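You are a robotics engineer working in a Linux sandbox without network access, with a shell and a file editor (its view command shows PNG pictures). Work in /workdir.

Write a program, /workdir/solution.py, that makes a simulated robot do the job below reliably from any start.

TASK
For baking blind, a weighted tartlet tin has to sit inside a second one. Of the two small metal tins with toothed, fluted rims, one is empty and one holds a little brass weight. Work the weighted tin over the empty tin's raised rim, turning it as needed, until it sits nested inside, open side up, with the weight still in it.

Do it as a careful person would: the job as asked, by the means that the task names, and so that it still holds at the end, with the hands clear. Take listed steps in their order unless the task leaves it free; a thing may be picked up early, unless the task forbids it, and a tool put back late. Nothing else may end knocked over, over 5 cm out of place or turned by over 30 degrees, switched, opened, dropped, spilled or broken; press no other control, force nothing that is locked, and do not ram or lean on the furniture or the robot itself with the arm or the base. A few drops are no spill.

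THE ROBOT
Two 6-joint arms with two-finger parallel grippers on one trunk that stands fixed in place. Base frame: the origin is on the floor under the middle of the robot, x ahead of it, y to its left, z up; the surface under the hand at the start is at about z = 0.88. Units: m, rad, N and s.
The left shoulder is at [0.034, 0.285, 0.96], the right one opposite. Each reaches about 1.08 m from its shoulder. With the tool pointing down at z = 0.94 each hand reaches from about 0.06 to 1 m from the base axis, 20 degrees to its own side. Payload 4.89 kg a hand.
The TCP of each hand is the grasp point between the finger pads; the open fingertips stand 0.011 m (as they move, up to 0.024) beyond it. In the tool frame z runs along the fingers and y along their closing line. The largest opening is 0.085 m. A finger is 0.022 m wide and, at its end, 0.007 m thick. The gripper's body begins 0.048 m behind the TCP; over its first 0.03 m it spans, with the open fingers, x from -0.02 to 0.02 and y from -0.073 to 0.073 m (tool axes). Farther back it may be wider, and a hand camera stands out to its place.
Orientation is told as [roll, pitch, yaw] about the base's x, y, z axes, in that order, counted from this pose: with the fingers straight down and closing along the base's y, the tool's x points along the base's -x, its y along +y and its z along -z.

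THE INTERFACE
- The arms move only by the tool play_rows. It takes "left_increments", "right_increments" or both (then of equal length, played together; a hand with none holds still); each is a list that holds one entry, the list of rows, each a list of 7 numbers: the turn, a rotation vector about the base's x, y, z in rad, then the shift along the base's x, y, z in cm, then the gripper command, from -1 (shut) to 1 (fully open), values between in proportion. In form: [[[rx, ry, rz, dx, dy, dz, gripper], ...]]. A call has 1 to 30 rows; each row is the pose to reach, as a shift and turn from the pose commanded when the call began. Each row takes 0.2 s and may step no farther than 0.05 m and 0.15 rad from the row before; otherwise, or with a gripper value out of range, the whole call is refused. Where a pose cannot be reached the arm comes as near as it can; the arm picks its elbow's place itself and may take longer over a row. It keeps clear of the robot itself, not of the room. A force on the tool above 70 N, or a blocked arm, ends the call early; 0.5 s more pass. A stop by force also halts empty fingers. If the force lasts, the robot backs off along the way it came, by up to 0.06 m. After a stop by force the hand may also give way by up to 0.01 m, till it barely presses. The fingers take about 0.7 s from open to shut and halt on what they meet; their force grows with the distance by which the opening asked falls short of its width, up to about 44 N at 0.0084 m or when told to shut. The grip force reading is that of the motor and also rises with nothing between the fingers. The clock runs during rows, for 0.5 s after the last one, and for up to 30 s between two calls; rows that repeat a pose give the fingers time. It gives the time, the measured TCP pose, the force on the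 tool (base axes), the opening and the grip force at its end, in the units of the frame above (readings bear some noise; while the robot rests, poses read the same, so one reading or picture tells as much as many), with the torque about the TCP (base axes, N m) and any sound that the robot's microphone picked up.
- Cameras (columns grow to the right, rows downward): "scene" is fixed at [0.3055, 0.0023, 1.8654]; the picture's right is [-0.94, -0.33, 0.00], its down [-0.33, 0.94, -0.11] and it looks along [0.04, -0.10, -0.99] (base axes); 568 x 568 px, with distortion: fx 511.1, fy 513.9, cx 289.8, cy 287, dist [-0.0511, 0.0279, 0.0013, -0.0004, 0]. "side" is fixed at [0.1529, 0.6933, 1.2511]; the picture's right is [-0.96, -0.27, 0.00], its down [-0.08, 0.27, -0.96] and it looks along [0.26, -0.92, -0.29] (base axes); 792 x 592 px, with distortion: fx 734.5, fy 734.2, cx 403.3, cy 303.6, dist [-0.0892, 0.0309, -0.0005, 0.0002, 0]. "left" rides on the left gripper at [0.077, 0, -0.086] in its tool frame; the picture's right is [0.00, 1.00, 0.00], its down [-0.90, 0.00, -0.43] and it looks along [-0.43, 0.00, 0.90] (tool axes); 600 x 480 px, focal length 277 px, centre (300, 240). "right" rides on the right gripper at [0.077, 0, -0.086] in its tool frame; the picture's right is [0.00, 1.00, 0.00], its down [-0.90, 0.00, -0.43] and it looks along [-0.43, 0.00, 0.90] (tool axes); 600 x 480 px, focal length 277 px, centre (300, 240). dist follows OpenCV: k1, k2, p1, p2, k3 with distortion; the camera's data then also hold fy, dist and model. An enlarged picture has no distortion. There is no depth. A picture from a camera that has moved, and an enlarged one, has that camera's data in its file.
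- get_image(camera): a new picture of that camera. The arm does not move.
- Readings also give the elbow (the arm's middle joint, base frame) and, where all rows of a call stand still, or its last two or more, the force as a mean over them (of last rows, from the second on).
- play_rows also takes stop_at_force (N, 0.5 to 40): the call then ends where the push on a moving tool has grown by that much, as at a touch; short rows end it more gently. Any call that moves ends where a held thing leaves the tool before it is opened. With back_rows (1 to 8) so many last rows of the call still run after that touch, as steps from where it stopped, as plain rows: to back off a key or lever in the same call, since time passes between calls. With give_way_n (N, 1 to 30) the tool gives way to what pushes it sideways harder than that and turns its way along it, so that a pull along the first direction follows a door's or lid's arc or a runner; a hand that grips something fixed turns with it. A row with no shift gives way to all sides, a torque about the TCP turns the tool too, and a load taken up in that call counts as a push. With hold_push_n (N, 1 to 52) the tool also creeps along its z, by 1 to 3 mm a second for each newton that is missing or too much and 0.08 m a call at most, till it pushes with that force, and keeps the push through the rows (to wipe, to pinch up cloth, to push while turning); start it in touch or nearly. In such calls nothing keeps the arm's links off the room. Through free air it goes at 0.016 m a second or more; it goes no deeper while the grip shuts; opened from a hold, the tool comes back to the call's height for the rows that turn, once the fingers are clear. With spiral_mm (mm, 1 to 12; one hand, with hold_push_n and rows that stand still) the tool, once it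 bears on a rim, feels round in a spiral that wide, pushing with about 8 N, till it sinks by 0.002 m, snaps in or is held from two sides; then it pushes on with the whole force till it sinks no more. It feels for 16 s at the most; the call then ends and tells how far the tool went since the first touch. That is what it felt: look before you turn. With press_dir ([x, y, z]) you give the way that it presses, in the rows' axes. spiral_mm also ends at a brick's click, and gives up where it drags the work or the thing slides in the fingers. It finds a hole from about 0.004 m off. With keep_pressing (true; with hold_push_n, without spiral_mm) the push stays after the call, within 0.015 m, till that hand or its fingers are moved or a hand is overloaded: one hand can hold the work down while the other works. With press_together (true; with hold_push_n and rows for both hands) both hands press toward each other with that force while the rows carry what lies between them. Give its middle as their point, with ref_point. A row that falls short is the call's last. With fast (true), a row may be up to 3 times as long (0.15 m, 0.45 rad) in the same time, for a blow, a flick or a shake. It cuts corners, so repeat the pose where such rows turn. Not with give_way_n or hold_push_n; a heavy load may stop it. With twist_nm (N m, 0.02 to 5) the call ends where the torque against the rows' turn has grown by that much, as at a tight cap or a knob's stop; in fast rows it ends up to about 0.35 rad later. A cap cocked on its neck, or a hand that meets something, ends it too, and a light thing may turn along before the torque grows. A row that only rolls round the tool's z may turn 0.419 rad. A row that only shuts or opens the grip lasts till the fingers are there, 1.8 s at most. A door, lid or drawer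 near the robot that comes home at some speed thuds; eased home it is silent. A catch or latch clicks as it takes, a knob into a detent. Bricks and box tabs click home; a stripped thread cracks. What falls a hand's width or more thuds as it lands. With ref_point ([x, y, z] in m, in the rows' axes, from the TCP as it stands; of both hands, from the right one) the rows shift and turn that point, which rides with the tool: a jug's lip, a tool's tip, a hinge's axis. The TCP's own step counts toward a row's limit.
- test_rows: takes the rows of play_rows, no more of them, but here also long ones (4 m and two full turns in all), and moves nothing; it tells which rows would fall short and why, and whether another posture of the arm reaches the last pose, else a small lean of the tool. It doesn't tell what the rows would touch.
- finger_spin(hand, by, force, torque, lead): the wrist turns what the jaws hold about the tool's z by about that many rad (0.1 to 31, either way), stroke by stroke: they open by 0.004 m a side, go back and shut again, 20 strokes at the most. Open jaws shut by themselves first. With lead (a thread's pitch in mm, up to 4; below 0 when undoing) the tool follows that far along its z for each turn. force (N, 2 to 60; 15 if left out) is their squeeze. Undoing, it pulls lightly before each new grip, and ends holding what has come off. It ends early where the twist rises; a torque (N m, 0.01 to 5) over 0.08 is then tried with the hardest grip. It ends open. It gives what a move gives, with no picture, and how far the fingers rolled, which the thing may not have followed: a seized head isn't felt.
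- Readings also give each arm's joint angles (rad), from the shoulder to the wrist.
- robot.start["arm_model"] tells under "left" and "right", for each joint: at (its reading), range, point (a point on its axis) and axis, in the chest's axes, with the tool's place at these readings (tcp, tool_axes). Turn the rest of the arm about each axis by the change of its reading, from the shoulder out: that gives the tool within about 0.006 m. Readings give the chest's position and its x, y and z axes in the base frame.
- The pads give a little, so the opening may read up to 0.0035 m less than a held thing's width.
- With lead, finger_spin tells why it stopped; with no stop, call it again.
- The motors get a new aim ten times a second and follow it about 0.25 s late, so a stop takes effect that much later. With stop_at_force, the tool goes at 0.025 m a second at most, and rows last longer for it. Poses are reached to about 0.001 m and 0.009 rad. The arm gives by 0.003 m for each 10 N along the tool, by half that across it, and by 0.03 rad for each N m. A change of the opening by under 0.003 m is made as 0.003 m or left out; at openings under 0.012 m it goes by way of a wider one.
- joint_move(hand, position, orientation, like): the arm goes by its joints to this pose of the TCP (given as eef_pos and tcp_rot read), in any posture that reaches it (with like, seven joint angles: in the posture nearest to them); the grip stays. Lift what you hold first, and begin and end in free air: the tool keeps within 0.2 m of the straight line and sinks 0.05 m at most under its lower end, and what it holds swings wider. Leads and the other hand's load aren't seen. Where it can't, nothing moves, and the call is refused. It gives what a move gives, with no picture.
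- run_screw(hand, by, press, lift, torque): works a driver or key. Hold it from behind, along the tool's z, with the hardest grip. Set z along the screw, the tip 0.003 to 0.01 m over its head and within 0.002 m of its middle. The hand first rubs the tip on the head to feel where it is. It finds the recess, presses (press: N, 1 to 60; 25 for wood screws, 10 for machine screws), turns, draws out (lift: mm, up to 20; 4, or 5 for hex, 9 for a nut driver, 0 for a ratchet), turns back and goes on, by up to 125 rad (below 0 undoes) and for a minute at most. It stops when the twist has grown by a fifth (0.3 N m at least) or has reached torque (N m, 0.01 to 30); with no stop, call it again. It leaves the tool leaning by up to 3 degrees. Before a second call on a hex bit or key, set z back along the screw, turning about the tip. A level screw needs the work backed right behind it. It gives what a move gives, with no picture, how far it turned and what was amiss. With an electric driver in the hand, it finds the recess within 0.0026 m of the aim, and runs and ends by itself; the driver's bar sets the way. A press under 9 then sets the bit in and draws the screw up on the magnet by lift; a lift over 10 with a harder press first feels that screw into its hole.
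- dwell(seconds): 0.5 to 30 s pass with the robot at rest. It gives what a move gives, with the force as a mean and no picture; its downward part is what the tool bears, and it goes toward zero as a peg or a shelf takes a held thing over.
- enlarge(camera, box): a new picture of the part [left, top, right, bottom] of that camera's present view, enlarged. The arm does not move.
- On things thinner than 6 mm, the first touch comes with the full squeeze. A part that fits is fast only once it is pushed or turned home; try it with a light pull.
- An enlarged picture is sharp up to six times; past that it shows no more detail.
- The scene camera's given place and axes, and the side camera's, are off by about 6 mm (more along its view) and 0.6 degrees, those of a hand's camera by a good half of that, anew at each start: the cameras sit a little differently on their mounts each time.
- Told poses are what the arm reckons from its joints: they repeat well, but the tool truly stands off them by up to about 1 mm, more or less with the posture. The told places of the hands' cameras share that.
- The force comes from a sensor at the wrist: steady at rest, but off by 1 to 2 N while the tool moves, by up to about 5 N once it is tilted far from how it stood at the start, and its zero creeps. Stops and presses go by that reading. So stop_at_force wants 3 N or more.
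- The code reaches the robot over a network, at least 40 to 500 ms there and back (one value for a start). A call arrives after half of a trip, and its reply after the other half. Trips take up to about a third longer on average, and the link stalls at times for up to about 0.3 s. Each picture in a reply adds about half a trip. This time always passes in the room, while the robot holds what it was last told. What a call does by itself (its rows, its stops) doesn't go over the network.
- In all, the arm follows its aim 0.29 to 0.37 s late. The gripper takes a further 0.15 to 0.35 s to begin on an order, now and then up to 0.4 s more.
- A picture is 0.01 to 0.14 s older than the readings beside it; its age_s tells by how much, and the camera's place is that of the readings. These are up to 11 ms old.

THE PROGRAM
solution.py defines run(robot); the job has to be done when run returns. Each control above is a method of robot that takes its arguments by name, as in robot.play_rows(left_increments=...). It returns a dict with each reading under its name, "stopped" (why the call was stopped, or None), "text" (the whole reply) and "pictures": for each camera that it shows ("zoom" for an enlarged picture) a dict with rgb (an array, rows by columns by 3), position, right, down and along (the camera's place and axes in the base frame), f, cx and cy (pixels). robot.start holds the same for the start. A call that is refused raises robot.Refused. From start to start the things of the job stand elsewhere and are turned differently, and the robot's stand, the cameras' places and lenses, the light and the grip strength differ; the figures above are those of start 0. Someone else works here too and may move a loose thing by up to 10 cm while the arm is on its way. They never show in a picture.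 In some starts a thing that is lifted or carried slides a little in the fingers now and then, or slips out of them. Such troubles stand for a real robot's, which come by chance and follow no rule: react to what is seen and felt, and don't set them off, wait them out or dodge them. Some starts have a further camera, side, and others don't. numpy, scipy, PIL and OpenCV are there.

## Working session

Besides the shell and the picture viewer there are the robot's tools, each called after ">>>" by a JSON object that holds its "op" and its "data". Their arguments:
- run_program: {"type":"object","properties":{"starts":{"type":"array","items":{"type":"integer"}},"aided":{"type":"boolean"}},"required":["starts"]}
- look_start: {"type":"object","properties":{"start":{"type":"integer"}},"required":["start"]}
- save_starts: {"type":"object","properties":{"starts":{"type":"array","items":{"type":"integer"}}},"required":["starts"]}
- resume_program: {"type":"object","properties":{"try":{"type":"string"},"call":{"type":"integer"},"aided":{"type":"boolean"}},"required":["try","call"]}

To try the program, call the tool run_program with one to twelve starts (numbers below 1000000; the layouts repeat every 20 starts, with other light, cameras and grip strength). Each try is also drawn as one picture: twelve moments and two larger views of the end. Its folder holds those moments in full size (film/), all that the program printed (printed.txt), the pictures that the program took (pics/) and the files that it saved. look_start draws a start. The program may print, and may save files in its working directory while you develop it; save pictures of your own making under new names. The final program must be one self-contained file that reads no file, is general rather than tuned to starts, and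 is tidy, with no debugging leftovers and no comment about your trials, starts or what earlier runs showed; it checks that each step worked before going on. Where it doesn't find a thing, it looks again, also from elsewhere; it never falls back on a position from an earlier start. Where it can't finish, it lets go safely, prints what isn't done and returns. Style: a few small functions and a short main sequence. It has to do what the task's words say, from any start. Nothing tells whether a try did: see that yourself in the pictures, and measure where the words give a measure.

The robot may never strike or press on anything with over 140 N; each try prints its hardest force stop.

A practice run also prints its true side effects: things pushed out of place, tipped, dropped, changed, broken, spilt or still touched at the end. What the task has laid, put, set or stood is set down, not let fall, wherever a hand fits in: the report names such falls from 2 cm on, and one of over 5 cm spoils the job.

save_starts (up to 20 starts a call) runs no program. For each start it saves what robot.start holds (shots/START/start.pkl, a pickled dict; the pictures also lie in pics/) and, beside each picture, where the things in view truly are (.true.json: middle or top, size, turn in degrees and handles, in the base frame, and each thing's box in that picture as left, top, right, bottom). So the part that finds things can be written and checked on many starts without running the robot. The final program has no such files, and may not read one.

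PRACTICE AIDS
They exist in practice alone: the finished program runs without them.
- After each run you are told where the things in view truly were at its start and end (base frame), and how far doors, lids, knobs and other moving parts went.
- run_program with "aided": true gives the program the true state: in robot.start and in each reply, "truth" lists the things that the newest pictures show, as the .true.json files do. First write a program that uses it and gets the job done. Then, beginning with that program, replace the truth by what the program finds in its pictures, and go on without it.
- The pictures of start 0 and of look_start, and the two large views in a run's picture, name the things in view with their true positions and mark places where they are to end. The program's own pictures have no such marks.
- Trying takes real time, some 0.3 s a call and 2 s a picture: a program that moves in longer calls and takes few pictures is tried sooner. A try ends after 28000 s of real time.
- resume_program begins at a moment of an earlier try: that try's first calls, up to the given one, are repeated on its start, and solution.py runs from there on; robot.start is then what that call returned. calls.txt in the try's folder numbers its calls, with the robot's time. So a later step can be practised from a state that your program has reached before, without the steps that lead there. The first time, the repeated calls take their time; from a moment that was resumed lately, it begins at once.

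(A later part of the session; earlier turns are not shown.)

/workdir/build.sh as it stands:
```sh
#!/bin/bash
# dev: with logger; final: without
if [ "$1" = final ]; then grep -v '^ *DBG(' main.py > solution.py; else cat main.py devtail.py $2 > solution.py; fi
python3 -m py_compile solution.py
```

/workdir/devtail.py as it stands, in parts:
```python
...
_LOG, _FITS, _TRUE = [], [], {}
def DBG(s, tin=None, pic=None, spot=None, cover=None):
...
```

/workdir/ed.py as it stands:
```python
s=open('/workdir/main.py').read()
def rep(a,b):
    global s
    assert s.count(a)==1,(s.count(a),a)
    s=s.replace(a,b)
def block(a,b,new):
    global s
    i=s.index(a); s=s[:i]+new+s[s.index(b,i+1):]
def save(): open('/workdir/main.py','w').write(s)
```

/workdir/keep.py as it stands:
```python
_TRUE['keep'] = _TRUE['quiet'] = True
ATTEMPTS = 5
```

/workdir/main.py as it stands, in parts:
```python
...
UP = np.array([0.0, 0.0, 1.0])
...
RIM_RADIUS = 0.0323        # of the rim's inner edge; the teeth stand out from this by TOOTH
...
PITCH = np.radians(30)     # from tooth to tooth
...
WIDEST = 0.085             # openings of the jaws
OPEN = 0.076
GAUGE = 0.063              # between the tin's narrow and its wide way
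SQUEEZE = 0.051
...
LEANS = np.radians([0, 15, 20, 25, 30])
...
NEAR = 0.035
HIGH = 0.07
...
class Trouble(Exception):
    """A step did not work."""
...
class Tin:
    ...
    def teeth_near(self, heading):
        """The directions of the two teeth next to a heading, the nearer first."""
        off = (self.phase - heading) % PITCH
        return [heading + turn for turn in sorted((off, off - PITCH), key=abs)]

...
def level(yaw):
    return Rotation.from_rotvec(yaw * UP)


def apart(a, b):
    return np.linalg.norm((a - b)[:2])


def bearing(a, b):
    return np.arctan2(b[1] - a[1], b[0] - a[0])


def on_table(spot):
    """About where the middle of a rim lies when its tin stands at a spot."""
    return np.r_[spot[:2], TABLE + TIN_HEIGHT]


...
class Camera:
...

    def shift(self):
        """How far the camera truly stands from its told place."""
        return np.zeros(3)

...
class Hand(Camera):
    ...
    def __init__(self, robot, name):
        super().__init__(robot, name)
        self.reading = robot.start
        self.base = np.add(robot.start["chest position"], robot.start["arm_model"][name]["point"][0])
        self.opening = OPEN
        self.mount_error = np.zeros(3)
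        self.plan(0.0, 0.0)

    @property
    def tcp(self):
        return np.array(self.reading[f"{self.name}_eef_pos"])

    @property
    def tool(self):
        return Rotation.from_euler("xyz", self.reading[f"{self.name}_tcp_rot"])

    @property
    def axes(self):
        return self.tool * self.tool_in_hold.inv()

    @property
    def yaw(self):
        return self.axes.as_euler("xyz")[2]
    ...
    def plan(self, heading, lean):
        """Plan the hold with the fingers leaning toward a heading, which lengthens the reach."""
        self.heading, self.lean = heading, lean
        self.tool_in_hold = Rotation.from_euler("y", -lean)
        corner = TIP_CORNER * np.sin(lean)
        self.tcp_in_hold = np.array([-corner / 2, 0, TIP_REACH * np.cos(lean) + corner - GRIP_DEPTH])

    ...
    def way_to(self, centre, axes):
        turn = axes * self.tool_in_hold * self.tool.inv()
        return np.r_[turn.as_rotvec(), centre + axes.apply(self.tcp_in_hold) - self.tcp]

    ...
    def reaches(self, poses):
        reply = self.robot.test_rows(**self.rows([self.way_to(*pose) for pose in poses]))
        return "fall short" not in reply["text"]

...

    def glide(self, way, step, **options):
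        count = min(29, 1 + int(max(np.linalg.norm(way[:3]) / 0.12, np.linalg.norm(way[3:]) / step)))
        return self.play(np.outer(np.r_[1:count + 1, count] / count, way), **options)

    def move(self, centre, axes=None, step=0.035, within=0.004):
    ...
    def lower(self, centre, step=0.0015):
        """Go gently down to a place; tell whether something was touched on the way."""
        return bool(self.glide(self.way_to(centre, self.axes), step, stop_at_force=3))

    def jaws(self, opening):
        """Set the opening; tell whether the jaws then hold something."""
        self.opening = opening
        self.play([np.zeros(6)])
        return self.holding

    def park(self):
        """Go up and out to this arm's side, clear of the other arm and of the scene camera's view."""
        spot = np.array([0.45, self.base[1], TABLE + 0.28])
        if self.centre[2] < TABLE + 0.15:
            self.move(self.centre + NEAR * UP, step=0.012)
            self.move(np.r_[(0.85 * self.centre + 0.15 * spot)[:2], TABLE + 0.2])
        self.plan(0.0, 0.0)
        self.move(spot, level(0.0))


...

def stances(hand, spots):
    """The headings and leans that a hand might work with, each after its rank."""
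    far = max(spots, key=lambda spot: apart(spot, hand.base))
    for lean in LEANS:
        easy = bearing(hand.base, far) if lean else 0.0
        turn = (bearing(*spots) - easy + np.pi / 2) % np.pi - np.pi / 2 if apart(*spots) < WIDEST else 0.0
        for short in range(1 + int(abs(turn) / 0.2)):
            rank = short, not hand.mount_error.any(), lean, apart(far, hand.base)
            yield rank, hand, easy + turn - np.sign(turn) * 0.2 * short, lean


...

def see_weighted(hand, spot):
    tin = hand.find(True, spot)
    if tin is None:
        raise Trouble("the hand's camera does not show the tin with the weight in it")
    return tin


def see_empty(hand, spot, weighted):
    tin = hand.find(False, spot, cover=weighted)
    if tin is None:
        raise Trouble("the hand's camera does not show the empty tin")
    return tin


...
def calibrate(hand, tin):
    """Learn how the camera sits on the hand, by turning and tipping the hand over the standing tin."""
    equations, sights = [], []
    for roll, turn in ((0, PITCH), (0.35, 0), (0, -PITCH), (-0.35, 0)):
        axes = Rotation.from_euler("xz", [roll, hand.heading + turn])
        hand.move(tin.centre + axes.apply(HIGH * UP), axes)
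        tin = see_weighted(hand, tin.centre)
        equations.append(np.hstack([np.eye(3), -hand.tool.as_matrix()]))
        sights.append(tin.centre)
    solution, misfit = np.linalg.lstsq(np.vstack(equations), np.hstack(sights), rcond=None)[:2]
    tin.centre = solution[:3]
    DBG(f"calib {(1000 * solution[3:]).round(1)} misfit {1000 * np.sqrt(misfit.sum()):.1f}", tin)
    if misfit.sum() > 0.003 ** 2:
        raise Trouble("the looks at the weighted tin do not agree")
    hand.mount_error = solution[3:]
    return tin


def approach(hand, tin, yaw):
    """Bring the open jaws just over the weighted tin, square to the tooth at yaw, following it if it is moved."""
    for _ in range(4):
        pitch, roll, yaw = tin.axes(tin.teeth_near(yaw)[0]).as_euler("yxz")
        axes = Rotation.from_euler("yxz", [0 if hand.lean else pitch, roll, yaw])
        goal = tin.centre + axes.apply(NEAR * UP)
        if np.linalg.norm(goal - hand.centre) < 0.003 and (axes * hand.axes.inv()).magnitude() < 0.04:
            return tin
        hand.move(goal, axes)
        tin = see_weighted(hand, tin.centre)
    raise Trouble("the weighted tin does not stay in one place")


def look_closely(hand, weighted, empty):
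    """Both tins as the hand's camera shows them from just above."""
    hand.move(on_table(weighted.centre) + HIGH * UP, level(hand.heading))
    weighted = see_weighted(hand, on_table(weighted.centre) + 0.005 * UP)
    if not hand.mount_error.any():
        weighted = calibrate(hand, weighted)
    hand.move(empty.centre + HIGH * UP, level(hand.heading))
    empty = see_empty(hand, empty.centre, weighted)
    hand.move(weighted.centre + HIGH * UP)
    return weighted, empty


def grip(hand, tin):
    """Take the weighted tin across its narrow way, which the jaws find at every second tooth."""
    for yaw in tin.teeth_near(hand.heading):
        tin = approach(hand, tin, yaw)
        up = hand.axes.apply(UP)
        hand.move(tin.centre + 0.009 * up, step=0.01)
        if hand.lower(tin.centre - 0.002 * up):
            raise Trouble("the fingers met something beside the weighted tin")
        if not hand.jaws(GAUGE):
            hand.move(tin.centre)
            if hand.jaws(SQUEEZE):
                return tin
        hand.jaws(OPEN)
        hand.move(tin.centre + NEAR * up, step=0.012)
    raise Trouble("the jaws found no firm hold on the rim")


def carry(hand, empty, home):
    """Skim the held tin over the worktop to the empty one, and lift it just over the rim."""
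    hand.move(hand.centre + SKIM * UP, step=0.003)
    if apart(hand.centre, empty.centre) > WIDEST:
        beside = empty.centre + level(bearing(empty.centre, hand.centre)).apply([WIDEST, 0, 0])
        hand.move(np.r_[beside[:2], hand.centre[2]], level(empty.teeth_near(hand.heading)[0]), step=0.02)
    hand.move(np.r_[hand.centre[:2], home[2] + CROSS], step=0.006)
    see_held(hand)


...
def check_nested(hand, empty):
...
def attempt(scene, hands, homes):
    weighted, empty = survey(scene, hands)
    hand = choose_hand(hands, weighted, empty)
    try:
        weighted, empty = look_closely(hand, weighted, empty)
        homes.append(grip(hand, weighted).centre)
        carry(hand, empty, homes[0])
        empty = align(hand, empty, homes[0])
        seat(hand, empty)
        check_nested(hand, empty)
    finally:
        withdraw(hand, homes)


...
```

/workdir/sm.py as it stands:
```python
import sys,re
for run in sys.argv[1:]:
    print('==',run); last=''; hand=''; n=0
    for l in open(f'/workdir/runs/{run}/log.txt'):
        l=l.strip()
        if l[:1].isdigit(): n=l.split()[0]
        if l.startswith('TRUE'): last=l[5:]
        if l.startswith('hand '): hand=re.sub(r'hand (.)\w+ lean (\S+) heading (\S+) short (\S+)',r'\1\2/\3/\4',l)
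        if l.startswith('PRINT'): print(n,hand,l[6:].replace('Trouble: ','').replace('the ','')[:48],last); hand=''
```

```bash
cd /workdir && for r in 009_start21 011_start0 012_start0 013_start21 013_start25; do echo == $r; grep -v -E 'get_image|enlarge|^   [a-z]' runs/$r/log.txt | grep -i -B4 -A1 -E 'held thing left' | grep -v PRINT | sed -E 's/ +/ /g' | cut -c1-130 | head -14; done; grep -l -i "slip\|left the tool" runs/*/printed.txt | tr '\n' ' '
```

```text
== 009_start21
24 r t39.0 [0.8796, 0.0344, 0.9464] r[ -0. -25. 15.] Fz-0.5 g0.0851/0.0 
25 r t40.3 [0.8792, 0.0355, 0.9473] r[ -0. -25. 15.] Fz-0.6 g0.0851/0.0 
28 r t43.7 [0.8792, 0.0347, 0.925] r[ -0. -25. 15.] Fz0.0 g0.0851/0.1 
29 r t46.6 [0.8791, 0.0348, 0.911] r[ -0. -25. 15.] Fz0.1 g0.0851/0.0 ['stop_at_force'] 
30 r t48.5 [0.88, 0.0344, 0.911] r[ 0. -25. 15.] Fz-0.1 g0.0488/0.0 stopped in row 1 (right hand): the held thing left the tool; t
 TRUE (889,25,889 y156 t0) (947,-33,889 y-149 t0) (889,26,893 y127 t0)
--
53 r t88.2 [0.8881, 0.0125, 0.9121] r[ 0. -25. 32.] Fz0.0 g0.0851/0.1 ['stop_at_force'] 
54 r t90.6 [0.8881, 0.0124, 0.9122] r[ 0. -25. 32.] Fz-0.1 g0.0573/23.6 
55 r t92.2 [0.8875, 0.0132, 0.9356] r[ 0. -25. 32.] Fz-0.6 g0.0573/23.8 
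 TRUE (892,16,912 y152 t0) (947,-33,889 y-149 t0) (897,18,916 y119 t0)
58 r t96.9 [0.9326, -0.0304, 0.9365] r[ 0. -25. 32.] Fz-0.2 g0.046/0.1 stopped in row 4 (right hand): the held thing left the tool
 TRUE (926,-19,907 y152 t0) (948,-33,889 y-148 t0) (932,-19,911 y117 t0)
59 r t98.8 [0.9329, -0.0305, 1.0001] r[ 0. -25. 32.] Fz-0.7 g0.0488/0.1 
== 011_start0
44 l t71.7 [0.4181, -0.1374, 0.9498] r[-0. -0. -2.] Fz0.1 g0.0763/0.0 
46 l t72.9 [0.4183, -0.1372, 0.9422] r[-0. 0. -2.] Fz0.5 g0.0763/0.0 
47 l t74.5 [0.4174, -0.1386, 0.9231] r[ 0. 0. -2.] Fz0.0 g0.0763/0.0 
48 l t76.2 [0.4173, -0.1386, 0.9232] r[ 0. 0. -2.] Fz0.9 g0.0475/0.1 stopped in row 1 (left hand): the held thing left the tool; t
 TRUE (419,-135,900 y118 t11) (419,-133,889 y-121 t0) (419,-129,903 y86 t11)
== 012_start0
47 l t69.1 [0.3499, 0.0977, 0.9136] r[ 0. -0. 0.] Fz0.3 g0.0853/0.1 
48 l t70.0 [0.3496, 0.0978, 0.926] r[ 0. -0. 0.] Fz-0.4 g0.0853/0.0 
49 l t71.0 [0.3497, 0.0977, 0.926] r[ 0. -0. 0.] Fz-0.1 g0.0853/0.1 
50 l t72.4 [0.3502, 0.0966, 0.9139] r[-0. 0. 0.] Fz0.5 g0.0853/0.0 
51 l t74.1 [0.3504, 0.0963, 0.9139] r[-0. 0. 0.] Fz0.3 g0.0454/0.1 stopped in row 1 (left hand): the held thing left the tool; the
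 TRUE (351,104,889 y120 t0) (417,-137,889 y-121 t0) (351,108,893 y90 t0)
== 013_start21
306 r t467.1 [0.9434, -0.0331, 0.9451] r[ -1. -30. -27.] Fz-1.1 g0.0573/18.0 
 TRUE (946,-35,925 y152 t2) (947,-35,889 y-149 t0) (946,-34,929 y122 t2)
314 r t480.9 [0.9436, -0.0329, 0.9437] r[ -1. -30. -27.] Fz-0.9 g0.0573/18.6 
 TRUE (947,-35,924 y152 t2) (947,-35,889 y-149 t0) (946,-34,928 y122 t2)
315 r t483.1 [0.881, 0.0341, 0.944] r[ -0. -30. 1.] Fz0.1 g0.052/0.0 row 6 (right hand): the held thing left the tool;
 TRUE (911,11,889 y159 t0) (965,-56,889 y-122 t0) (902,18,893 y150 t0)
316 r t485.0 [0.8808, 0.034, 0.9791] r[ -0. -30. 1.] Fz-0.5 g0.052/0.0 
--
371 r t569.3 [0.9089, 0.0097, 0.908] r[ -0. -25. 39.] Fz-0.3 g0.0637/0.1 
372 r t570.7 [0.9092, 0.0088, 0.9091] r[ -0. -25. 39.] Fz-0.3 g0.0637/0.0 
373 r t572.6 [0.9092, 0.0088, 0.9093] r[ -0. -25. 39.] Fz0.0 g0.0573/18.1 
 TRUE (912,11,889 y159 t0) (965,-56,889 y-122 t0) (903,17,893 y150 t0)
374 r t574.4 [0.9096, 0.0088, 0.9357] r[ -0. -25. 39.] Fz-0.4 g0.0531/0.1 row 5 (right hand): the held thing left the tool;
 TRUE (919,13,889 y157 t0) (965,-56,889 y-122 t0) (919,21,893 y148 t0)
== 013_start25
30 r t43.9 [0.4006, 0.0989, 0.9067] r[ 0. 0. 60.] Fz0.0 g0.0632/0.0 
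31 r t46.1 [0.3997, 0.0989, 0.9065] r[ 0. 0. 60.] Fz-0.3 g0.0567/16.7 
32 r t48.1 [0.3999, 0.0991, 0.9325] r[ 0. 0. 60.] Fz-0.5 g0.0567/16.6 
 TRUE (400,100,915 y120 t0) (397,-142,889 y-175 t0) (400,100,919 y90 t0)
35 r t52.1 [0.3952, 0.0066, 0.9331] r[ 0. 0. 63.] Fz-0.6 g0.0527/0.1 row 5 (right hand): the held thing left the tool;
 TRUE (401,46,889 y122 t0) (397,-142,889 y-175 t0) (401,46,893 y107 t0)
36 r t53.8 [0.3951, 0.0066, 0.9332] r[ 0. 0. 63.] Fz-0.2 g0.0769/0.1 
37 r t55.6 [0.3949, 0.0066, 0.9684] r[ 0. 0. 63.] Fz-0.6 g0.0769/0.1 
38 r t57.6 [0.4031, -0.0581, 1.0907] r[ 0. 0. 63.] Fz0.4 g0.0769/0.0 
39 r t61.0 [0.4505, -0.4201, 1.1707] r[ 0. -0. 0.] Fz-0.2 g0.0769/0.0 
40 l t62.4 [0.4499, 0.4195, 1.1703] r[0. 0. 0.] Fz0.1 g0.0763/0.1 
runs/009_start21/printed.txt runs/013_start21/printed.txt runs/013_start25/printed.txt 
```

```bash
cd /workdir && cat > e1.py <<'EOF'
from ed import *
block('def stances(', 'def see_weighted(', '''def stances(hand, weighted, empty):
    """The headings and leans that a hand might work with, each after its rank.

    The fingers should stand on the level line of a tilted rim, and not between two close tins.
    """
    far = max(weighted.centre, empty.centre, key=lambda spot: apart(spot, hand.base))
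    tilted = np.linalg.norm(weighted.tilt) > 0.15
    best = bearing(UP, weighted.axes(0).apply(UP)) if tilted else bearing(weighted.centre, empty.centre)
    for lean in LEANS:
        easy = bearing(hand.base, far) if lean else 0.0
        turn = (best - easy + np.pi / 2) % np.pi - np.pi / 2 if apart(weighted.centre, empty.centre) < WIDEST else 0.0
        for short in range(1 + int(abs(turn) / 0.2)):
            rank = short, not hand.calibrated, lean, apart(far, hand.base)
            yield rank, hand, easy + turn - np.sign(turn) * 0.2 * short, lean


def viewpoints(hand, spot):
    """Poses that turn and tip the hand about a spot."""
    for roll, turn in ((0, PITCH), (0.35, 0), (0, -PITCH), (-0.35, 0)):
        axes = Rotation.from_euler("xyz", [roll, -abs(roll) * min(hand.lean, 0.25), hand.heading + turn])
        yield spot + axes.apply(HIGH * UP), axes


def choose_hand(hands, weighted, empty):
    """A hand that reaches both tins, with its best stance planned."""
    spots = on_table(weighted.centre), on_table(empty.centre)
    options = [stance for hand in hands for stance in stances(hand, weighted, empty)]
    for _, hand, heading, lean in sorted(options, key=lambda stance: stance[0]):
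        hand.plan(heading, lean)
        poses = [(spot + height * UP, level(heading + turn))
                 for spot in spots for turn in (-PITCH, PITCH) for height in (HIGH + 0.01, -0.01)]
        if hand.reaches(poses) and (hand.calibrated or hand.reaches(viewpoints(hand, spots[0] + 0.02 * UP))):
            DBG(f"hand {hand.name} lean {np.degrees(lean):.0f} heading {np.degrees(heading):.0f} short {_[0]}")
            return hand
    raise Trouble("neither hand reaches both tins")


''')
rep('''    for roll, turn in ((0, PITCH), (0.35, 0), (0, -PITCH), (-0.35, 0)):
        axes = Rotation.from_euler("xz", [roll, hand.heading + turn])
        hand.move(tin.centre + axes.apply(HIGH * UP), axes)
''','''    for pose in viewpoints(hand, tin.centre):
        hand.glide(hand.way_to(*pose))
''')
rep('def glide(self, way, step, **options):','def glide(self, way, step=0.035, **options):')
rep('''    def shift(self):
        return self.tool.apply(self.mount_error)
''','''    @property
    def calibrated(self):
        return self.mount_error.any()

    def shift(self):
        return self.tool.apply(self.mount_error)
''')
rep('''            self.move(self.centre + NEAR * UP, step=0.012)
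''','''            self.glide(self.way_to(self.centre + NEAR * UP, self.axes), step=0.012)
''')
rep('''        pitch, roll, yaw = tin.axes(tin.teeth_near(yaw)[0]).as_euler("yxz")
        axes = Rotation.from_euler("yxz", [0 if hand.lean else pitch, roll, yaw])
        goal = tin.centre + axes.apply(NEAR * UP)
''','''        goal, axes = tin.centre + NEAR * UP, level(tin.teeth_near(yaw)[0])
''')
block('def look_closely(', 'def carry(', '''def look_closely(hand, weighted, empty):
    """Both tins as the hand's camera shows them from just above, unless one hides the other."""
    hidden = apart(weighted.centre, empty.centre) < RIM_RADIUS
    hand.move(on_table(weighted.centre) + HIGH * UP, level(hand.heading))
    weighted = see_weighted(hand, on_table(weighted.centre) + 0.005 * UP)
    if not hand.calibrated:
        weighted = calibrate(hand, weighted)
    if hidden:
        return weighted, replace(empty, centre=on_table(weighted.centre))
    hand.move(empty.centre + HIGH * UP, level(hand.heading))
    empty = see_empty(hand, empty.centre, weighted)
    hand.move(weighted.centre + HIGH * UP)
    return weighted, empty


def grip(hand, tin):
    """Take the weighted tin across its narrow way, which the jaws find at every second tooth."""
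    for yaw in tin.teeth_near(hand.heading):
        tin = approach(hand, tin, yaw)
        hand.move(tin.centre + 0.009 * UP, step=0.01)
        if hand.lower(tin.centre - 0.002 * UP):
            raise Trouble("the fingers met something beside the weighted tin")
        if not hand.jaws(GAUGE):
            hand.move(tin.centre)
            if hand.jaws(SQUEEZE):
                return tin
        hand.jaws(OPEN)
        hand.move(tin.centre + NEAR * UP, step=0.012)
    raise Trouble("the jaws found no firm hold on the rim")


''')
rep('''        homes.append(grip(''','''        choose_hand([hand], weighted, empty)
        homes.append(grip(''')
save()
EOF
python3 e1.py && cat > drop.py <<'EOF'
_TRUE['keep'] = _TRUE['quiet'] = True
ATTEMPTS = 10
import os
_seat = seat
_RNG = np.random.default_rng(int.from_bytes(os.urandom(4), 'little'))
_OFFS = list(_RNG.permutation([6, 9, 12, 16]))
def seat(hand, empty):
    if not _OFFS: return _seat(hand, empty)
    if _TRUE.get('dropped'):
        _TRUE['dropped'] = False
        _seat(hand, empty); check_nested(hand, empty)
        raise Trouble("RECOVERED")
    d = _OFFS.pop(0) / 1000
    hand.move(hand.centre + level(bearing(empty.centre, _TRUE['home'])).apply([d, 0, 0]), step=0.015)
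    hand.jaws(OPEN)
    hand.move(hand.centre + 0.02 * UP)
    _TRUE['dropped'] = True
    raise Trouble(f"DROP {d}")
_align = align
def align(hand, empty, home):
    _TRUE['home'] = home
    return _align(hand, empty, home)
EOF
./build.sh dev drop.py
```

```text
(no output)
```

>>> {"op": "run_program", "data": {"starts": [26,3,177,41], "aided": true}}

```text
start 26: the program ran to its end; ended at 828 s after 489 calls; force stops 0; side effects: none; picture: runs/017_start26/film.png
truly, at the start (base frame, m): fluted tartlet tin middle [0.35, 0.1, 0.889], turned 120.0 degrees; fluted tartlet tin middle [0.281, -0.202, 0.889], turned 178.0 degrees; dial middle [0.57, -0.45, 0.928], turned to 0.0 degrees (shut 0.0, open 355.0); kitchen timer middle [0.57, -0.45, 0.897], turned -90.0 degrees; pudding basin middle [0.58, -0.19, 0.908], turned 90.0 degrees; rice jug middle [0.708, -0.43, 0.925], turned -180.0 degrees; apple middle [0.583, 0.094, 0.909], turned 91.0 degrees; twenty gram weight middle [0.35, 0.1, 0.893], turned 90.0 degrees; five hundred gram weight middle [0.75, -0.22, 0.906], turned -90.0 degrees; onion middle [0.586, -0.034, 0.91], turned 90.0 degrees; lettuce leaf middle [0.588, 0.29, 0.912], turned 145.0 degrees; two hundred gram weight middle [0.75, -0.158, 0.899], turned -90.0 degrees; lettuce leaf middle [0.608, 0.3, 0.905], turned 120.0 degrees; salad bowl middle [0.61, 0.3, 0.91], turned 90.0 degrees; lettuce leaf middle [0.61, 0.3, 0.893], turned 90.0 degrees; hundred gram weight middle [0.75, -0.096, 0.895], turned -90.0 degrees
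truly, at the end (base frame, m): fluted tartlet tin middle [0.284, -0.199, 0.901], turned 119.0 degrees; fluted tartlet tin middle [0.281, -0.202, 0.889], turned 178.0 degrees; dial middle [0.57, -0.45, 0.928], turned to 0.0 degrees (shut 0.0, open 355.0); sponge middle [0.515, 0.47, 0.895]; kitchen timer middle [0.57, -0.45, 0.897], turned -90.0 degrees; lettuce leaf middle [0.588, 0.29, 0.912], turned 145.0 degrees; lettuce leaf middle [0.608, 0.3, 0.905], turned 120.0 degrees; salad bowl middle [0.61, 0.3, 0.91], turned 90.0 degrees; lettuce leaf middle [0.61, 0.3, 0.893], turned 90.0 degrees; rice jug middle [0.708, -0.43, 0.925], turned -180.0 degrees; nutcracker lever middle [0.62, -0.75, 1.122], turned to -95.0 degrees (shut -95.0, open 3.0); pudding basin middle [0.58, -0.19, 0.908], turned 90.0 degrees; twenty gram weight middle [0.276, -0.211, 0.899], turned 103.0 degrees; apple middle [0.583, 0.094, 0.909], turned 91.0 degrees
truly, parts that move: dial turns from 0 (shut) to 355 (open) degrees: 0 at the start, 0 to 0 on the way, 0 at the end; churn crank turns from 0 (shut) to 360 (open) degrees: -0.1 at the start, -0.1 to -0.1 on the way, -0.1 at the end; salad spinner crank turns from 0 (shut) to 360 (open) degrees: 0 at the start, 0 to 0 on the way, 0 at the end; salad spinner lid turns from 0 (shut) to 100 (open) degrees: -0 at the start, -0 to -0 on the way, -0 at the end; left balance pan turns from -12 (shut) to 12 (open) degrees: -0 at the start, -0 to -0 on the way, -0 at the end; spinner basket turns from 0 (shut) to 360 (open) degrees: -0 at the start, -0 to -0 on the way, -0 at the end; balance beam turns from -9 (shut) to 9 (open) degrees: 0 at the start, 0 to 0 on the way, 0 at the end; right balance pan turns from -12 (shut) to 12 (open) degrees: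 -0 at the start, -0 to -0 on the way, -0 at the end

start 3: the program ran to its end; ended at 786 s after 475 calls; force stops 0; side effects: none; picture: runs/017_start3/film.png
truly, at the start (base frame, m): fluted tartlet tin middle [0.4, 0.15, 0.889], turned 120.0 degrees; fluted tartlet tin middle [0.441, 0.043, 0.889], turned 114.0 degrees; pudding basin middle [0.63, -0.14, 0.908], turned 90.0 degrees; onion middle [0.636, 0.016, 0.91], turned 90.0 degrees; sponge middle [0.565, 0.52, 0.895]; lettuce leaf middle [0.638, 0.339, 0.912], turned 145.0 degrees; churn crank middle [0.699, 0.621, 0.99], turned to -0.1 degrees (shut 0.0, open 360.0); lettuce leaf middle [0.658, 0.349, 0.905], turned 120.0 degrees; salad bowl middle [0.66, 0.35, 0.91], turned 90.0 degrees; lettuce leaf middle [0.66, 0.35, 0.893], turned 90.0 degrees; apple middle [0.633, 0.144, 0.909], turned 91.0 degrees; butter churn middle [0.701, 0.63, 0.98], turned -90.0 degrees; two hundred gram weight middle [0.8, -0.108, 0.899], turned -90.0 degrees; hundred gram weight middle [0.8, -0.046, 0.895], turned -90.0 degrees; five hundred gram weight middle [0.8, -0.17, 0.906], turned -90.0 degrees; fifty gram weight middle [0.8, 0.016, 0.892], turned -90.0 degrees
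truly, at the end (base frame, m): fluted tartlet tin middle [0.422, 0.032, 0.9], turned 114.0 degrees; fluted tartlet tin middle [0.422, 0.031, 0.889], turned 117.0 degrees; dial middle [0.62, -0.4, 0.928], turned to 0.0 degrees (shut 0.0, open 355.0); sponge middle [0.565, 0.52, 0.895]; kitchen timer middle [0.62, -0.4, 0.897], turned -90.0 degrees; lettuce leaf middle [0.638, 0.339, 0.912], turned 145.0 degrees; lettuce leaf middle [0.658, 0.349, 0.905], turned 120.0 degrees; salad bowl middle [0.66, 0.35, 0.91], turned 90.0 degrees; lettuce leaf middle [0.66, 0.35, 0.893], turned 90.0 degrees; nutcracker lever middle [0.67, -0.7, 1.122], turned to -95.0 degrees (shut -95.0, open 3.0); churn crank middle [0.699, 0.621, 0.99], turned to -0.1 degrees (shut 0.0, open 360.0); rice jug middle [0.758, -0.38, 0.925], turned -180.0 degrees; butter churn middle [0.701, 0.63, 0.98], turned -90.0 degrees; apple middle [0.633, 0.144, 0.909], turned 91.0 degrees; pudding basin middle [0.63, -0.14, 0.908], turned 90.0 degrees
truly, parts that move: churn crank turns from 0 (shut) to 360 (open) degrees: -0.1 at the start, -0.1 to -0.1 on the way, -0.1 at the end; dial turns from 0 (shut) to 355 (open) degrees: 0 at the start, 0 to 0 on the way, 0 at the end; nutcracker lever turns from -95 (shut) to 3 (open) degrees: -95 at the start, -95 to -95 on the way, -95 at the end

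start 177: the program ran to its end; ended at 609 s after 668 calls; force stops 0; side effects: none; picture: runs/017_start177/film.png
truly, at the start (base frame, m): fluted tartlet tin middle [0.813, 0.106, 0.889], turned 165.0 degrees; fluted tartlet tin middle [0.943, -0.124, 0.889], turned -34.0 degrees; sponge middle [0.668, 0.484, 0.895]; twenty gram weight middle [0.813, 0.106, 0.893], turned 135.0 degrees; lettuce leaf middle [0.848, 0.408, 0.912], turned -170.0 degrees; lettuce leaf middle [0.854, 0.429, 0.905], turned 165.0 degrees; salad bowl middle [0.856, 0.431, 0.91], turned 135.0 degrees; lettuce leaf middle [0.856, 0.431, 0.893], turned 135.0 degrees; churn crank middle [0.692, 0.651, 0.99], turned to -0.1 degrees (shut 0.0, open 360.0)
truly, at the end (base frame, m): fluted tartlet tin middle [0.942, -0.129, 0.903], turned 116.0 degrees; fluted tartlet tin middle [0.946, -0.137, 0.889], turned -35.0 degrees; sponge middle [0.668, 0.484, 0.895]; churn crank middle [0.692, 0.651, 0.99], turned to -0.1 degrees (shut 0.0, open 360.0); butter churn middle [0.686, 0.658, 0.98], turned -45.0 degrees
truly, parts that move: churn crank turns from 0 (shut) to 360 (open) degrees: -0.1 at the start, -0.1 to -0.1 on the way, -0.1 at the end; dial turns from 0 (shut) to 355 (open) degrees: 0 at the start, 0 to 0 on the way, 0 at the end

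start 41: the program ran to its end; ended at 1047 s after 962 calls; force stops 0; side effects: tart tin was pushed out of place; picture: runs/017_start41/film.png
truly, at the start (base frame, m): fluted tartlet tin middle [0.884, 0.035, 0.889], turned 165.0 degrees; fluted tartlet tin middle [0.947, -0.033, 0.889], turned -149.0 degrees; sponge middle [0.739, 0.414, 0.895]
truly, at the end (base frame, m): fluted tartlet tin middle [0.883, 0.039, 0.901], turned 89.0 degrees; fluted tartlet tin middle [0.883, 0.035, 0.889], turned 148.0 degrees; coffee mill crank middle [0.587, 0.714, 1.113], turned to -0.0 degrees (shut 0.0, open 360.0); churn crank middle [0.762, 0.58, 0.99], turned to -0.1 degrees (shut 0.0, open 360.0); sponge middle [0.739, 0.414, 0.895]; coffee mill drawer middle [0.528, 0.74, 0.92], slid to 0.0 (shut 0.0, open 0.078); coffee mill middle [0.546, 0.758, 0.985], turned -45.0 degrees; butter churn middle [0.757, 0.587, 0.98], turned -45.0 degrees
truly, parts that move: coffee mill crank turns from 0 (shut) to 360 (open) degrees: -0 at the start, -0 to -0 on the way, -0 at the end; churn crank turns from 0 (shut) to 360 (open) degrees: -0.1 at the start, -0.1 to -0.1 on the way, -0.1 at the end; coffee mill drawer slides from 0 (shut) to 78 (open) mm: 0 at the start, 0 to 0 on the way, 0 at the end
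```

```bash
cd /workdir && python3 sm.py 017_start26 017_start3 017_start177 017_start41 | cut -c1-200 | uniq -f1
```

```text
== 017_start26
57 r0/0/0 DROP 0.012 (284,-199,901 y119 t22) (281,-202,889 y178 t0) (276,-211,899 y103 t22)
113  no camera shows both tin with weight in it and e (284,-199,901 y119 t22) (281,-202,889 y178 t0) (276,-211,899 y103 t22)
149 r0/55/0 hand's camera does not show tin with weight in i (284,-199,901 y119 t22) (281,-202,889 y178 t0) (276,-211,899 y103 t22)
205  no camera shows both tin with weight in it and e (284,-199,901 y119 t22) (281,-202,889 y178 t0) (276,-211,899 y103 t22)
241 r0/55/0 hand's camera does not show tin with weight in i (284,-199,901 y119 t22) (281,-202,889 y178 t0) (276,-211,899 y103 t22)
301  no camera shows both tin with weight in it and e (284,-199,901 y119 t22) (281,-202,889 y178 t0) (276,-211,899 y103 t22)
337 r0/55/0 hand's camera does not show tin with weight in i (284,-199,901 y119 t22) (281,-202,889 y178 t0) (276,-211,899 y103 t22)
373 r0/57/0 hand's camera does not show tin with weight in i (284,-199,901 y119 t22) (281,-202,889 y178 t0) (276,-211,899 y103 t22)
433  no camera shows both tin with weight in it and e (284,-199,901 y119 t22) (281,-202,889 y178 t0) (276,-211,899 y103 t22)
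489  Not done: weighted tin is not nested in empty on (284,-199,901 y119 t22) (281,-202,889 y178 t0) (276,-211,899 y103 t22)
== 017_start3
56 l0/0/0 DROP 0.009 (439,48,901 y113 t23) (441,43,889 y114 t0) (445,35,899 y77 t23)
108 l0/-69/0 RECOVERED (440,44,900 y113 t1) (440,44,889 y113 t0) (445,32,903 y78 t1)
155 l0/0/0 DROP 0.006 (438,50,901 y112 t24) (440,44,889 y113 t0) (444,37,899 y75 t24)
196 l0/-69/0 RECOVERED (440,46,900 y113 t2) (440,45,889 y113 t0) (445,33,903 y79 t2)
242 l0/0/0 DROP 0.016 (435,56,904 y125 t35) (440,45,889 y112 t0) (443,44,899 y84 t35)
280 l0/0/0 jaws found no firm hold on rim (438,50,902 y126 t28) (441,43,889 y112 t0) (446,39,899 y87 t28)
326 l0/-67/0 weighted tin does not sit squarely in empty one (442,44,900 y109 t13) (442,42,889 y111 t0) (446,31,901 y74 t13)
380 l0/-54/3 jaws found no firm hold on rim (424,35,901 y117 t23) (421,31,889 y115 t0) (417,24,900 y120 t23)
423 l0/57/0 DROP 0.012 (420,39,902 y119 t28) (421,32,889 y115 t0) (429,21,899 y102 t62)
475 l0/-74/0 weighted tin does not sit squarely in empty one (422,32,900 y114 t5) (422,31,889 y117 t0) (427,20,903 y103 t5)
475  Not done: weighted tin is not nested in empty on (422,32,900 y114 t5) (422,31,889 y117 t0) (427,20,903 y103 t5)
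== 017_start177
67 r15/19/0 DROP 0.016 (938,-121,901 y148 t22) (943,-123,889 y-33 t0) (950,-129,899 y100 t22)
122 r25/-18/1 hand's camera does not show tin with weight in i (806,108,889 y161 t0) (943,-123,889 y-33 t0) (815,103,893 y131 t0)
180 r15/19/0 RECOVERED (942,-123,900 y148 t1) (942,-124,889 y-33 t0) (949,-130,904 y117 t1)
225 r15/0/0 DROP 0.009 (938,-115,904 y117 t31) (941,-123,889 y-35 t0) (943,-128,900 y67 t31)
309 r15/0/0 jaws found no firm hold on rim (939,-120,904 y117 t30) (942,-127,889 y-35 t0) (945,-132,900 y67 t31)
393 r15/0/0 jaws found no firm hold on rim (941,-124,903 y117 t29) (944,-132,889 y-35 t0) (947,-137,901 y69 t29)
478 r15/-0/0 jaws found no firm hold on rim (942,-129,903 y116 t28) (946,-137,889 y-35 t0) (948,-142,901 y69 t28)
540 r25/-24/4 hand's camera does not show tin with weight in i (942,-129,903 y116 t28) (946,-137,889 y-35 t0) (948,-142,901 y69 t28)
668  Not done: weighted tin is not nested in empty on (942,-129,903 y116 t28) (946,-137,889 y-35 t0) (948,-142,901 y69 t28)
== 017_start41
74 r25/24/0 DROP 0.009 (943,-30,901 y152 t23) (947,-32,889 y-148 t0) (955,-36,899 y113 t23)
89  right hand fell short (943,-30,901 y152 t23) (947,-32,889 y-148 t0) (955,-36,899 y113 t23)
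175 r30/6/3 jaws found no firm hold on rim (943,-41,901 y146 t23) (947,-44,889 y-154 t0) (954,-48,899 y109 t23)
264 r30/-1/3 jaws found no firm hold on rim (943,-61,901 y140 t23) (947,-65,889 y-160 t0) (954,-70,899 y102 t23)
357 r30/-7/3 jaws found no firm hold on rim (943,-80,901 y132 t23) (945,-84,889 y-167 t0) (952,-90,899 y96 t23)
475 r25/-4/4 jaws found no firm hold on rim (939,-100,901 y125 t23) (941,-104,889 y-174 t0) (947,-111,899 y89 t23)
609 r25/-10/4 jaws found no firm hold on rim (931,-119,901 y119 t23) (934,-124,889 y179 t0) (938,-131,899 y83 t23)
736 r20/-15/4 jaws found no firm hold on rim (923,-130,901 y112 t23) (926,-134,889 y171 t0) (929,-142,899 y71 t23)
874 r30/-32/3 hand's camera does not show tin with weight in i (883,39,901 y89 t22) (883,35,889 y148 t0) (883,25,900 y50 t22)
962 l25/-66/2 looks at weighted tin do not agree (883,39,901 y89 t22) (883,35,889 y148 t0) (883,25,900 y50 t22)
962  Not done: weighted tin is not nested in empty on (883,39,901 y89 t22) (883,35,889 y148 t0) (883,25,900 y50 t22)
```

```bash
cd /workdir && ./build.sh dev keep.py
```

```text
(no output)
```

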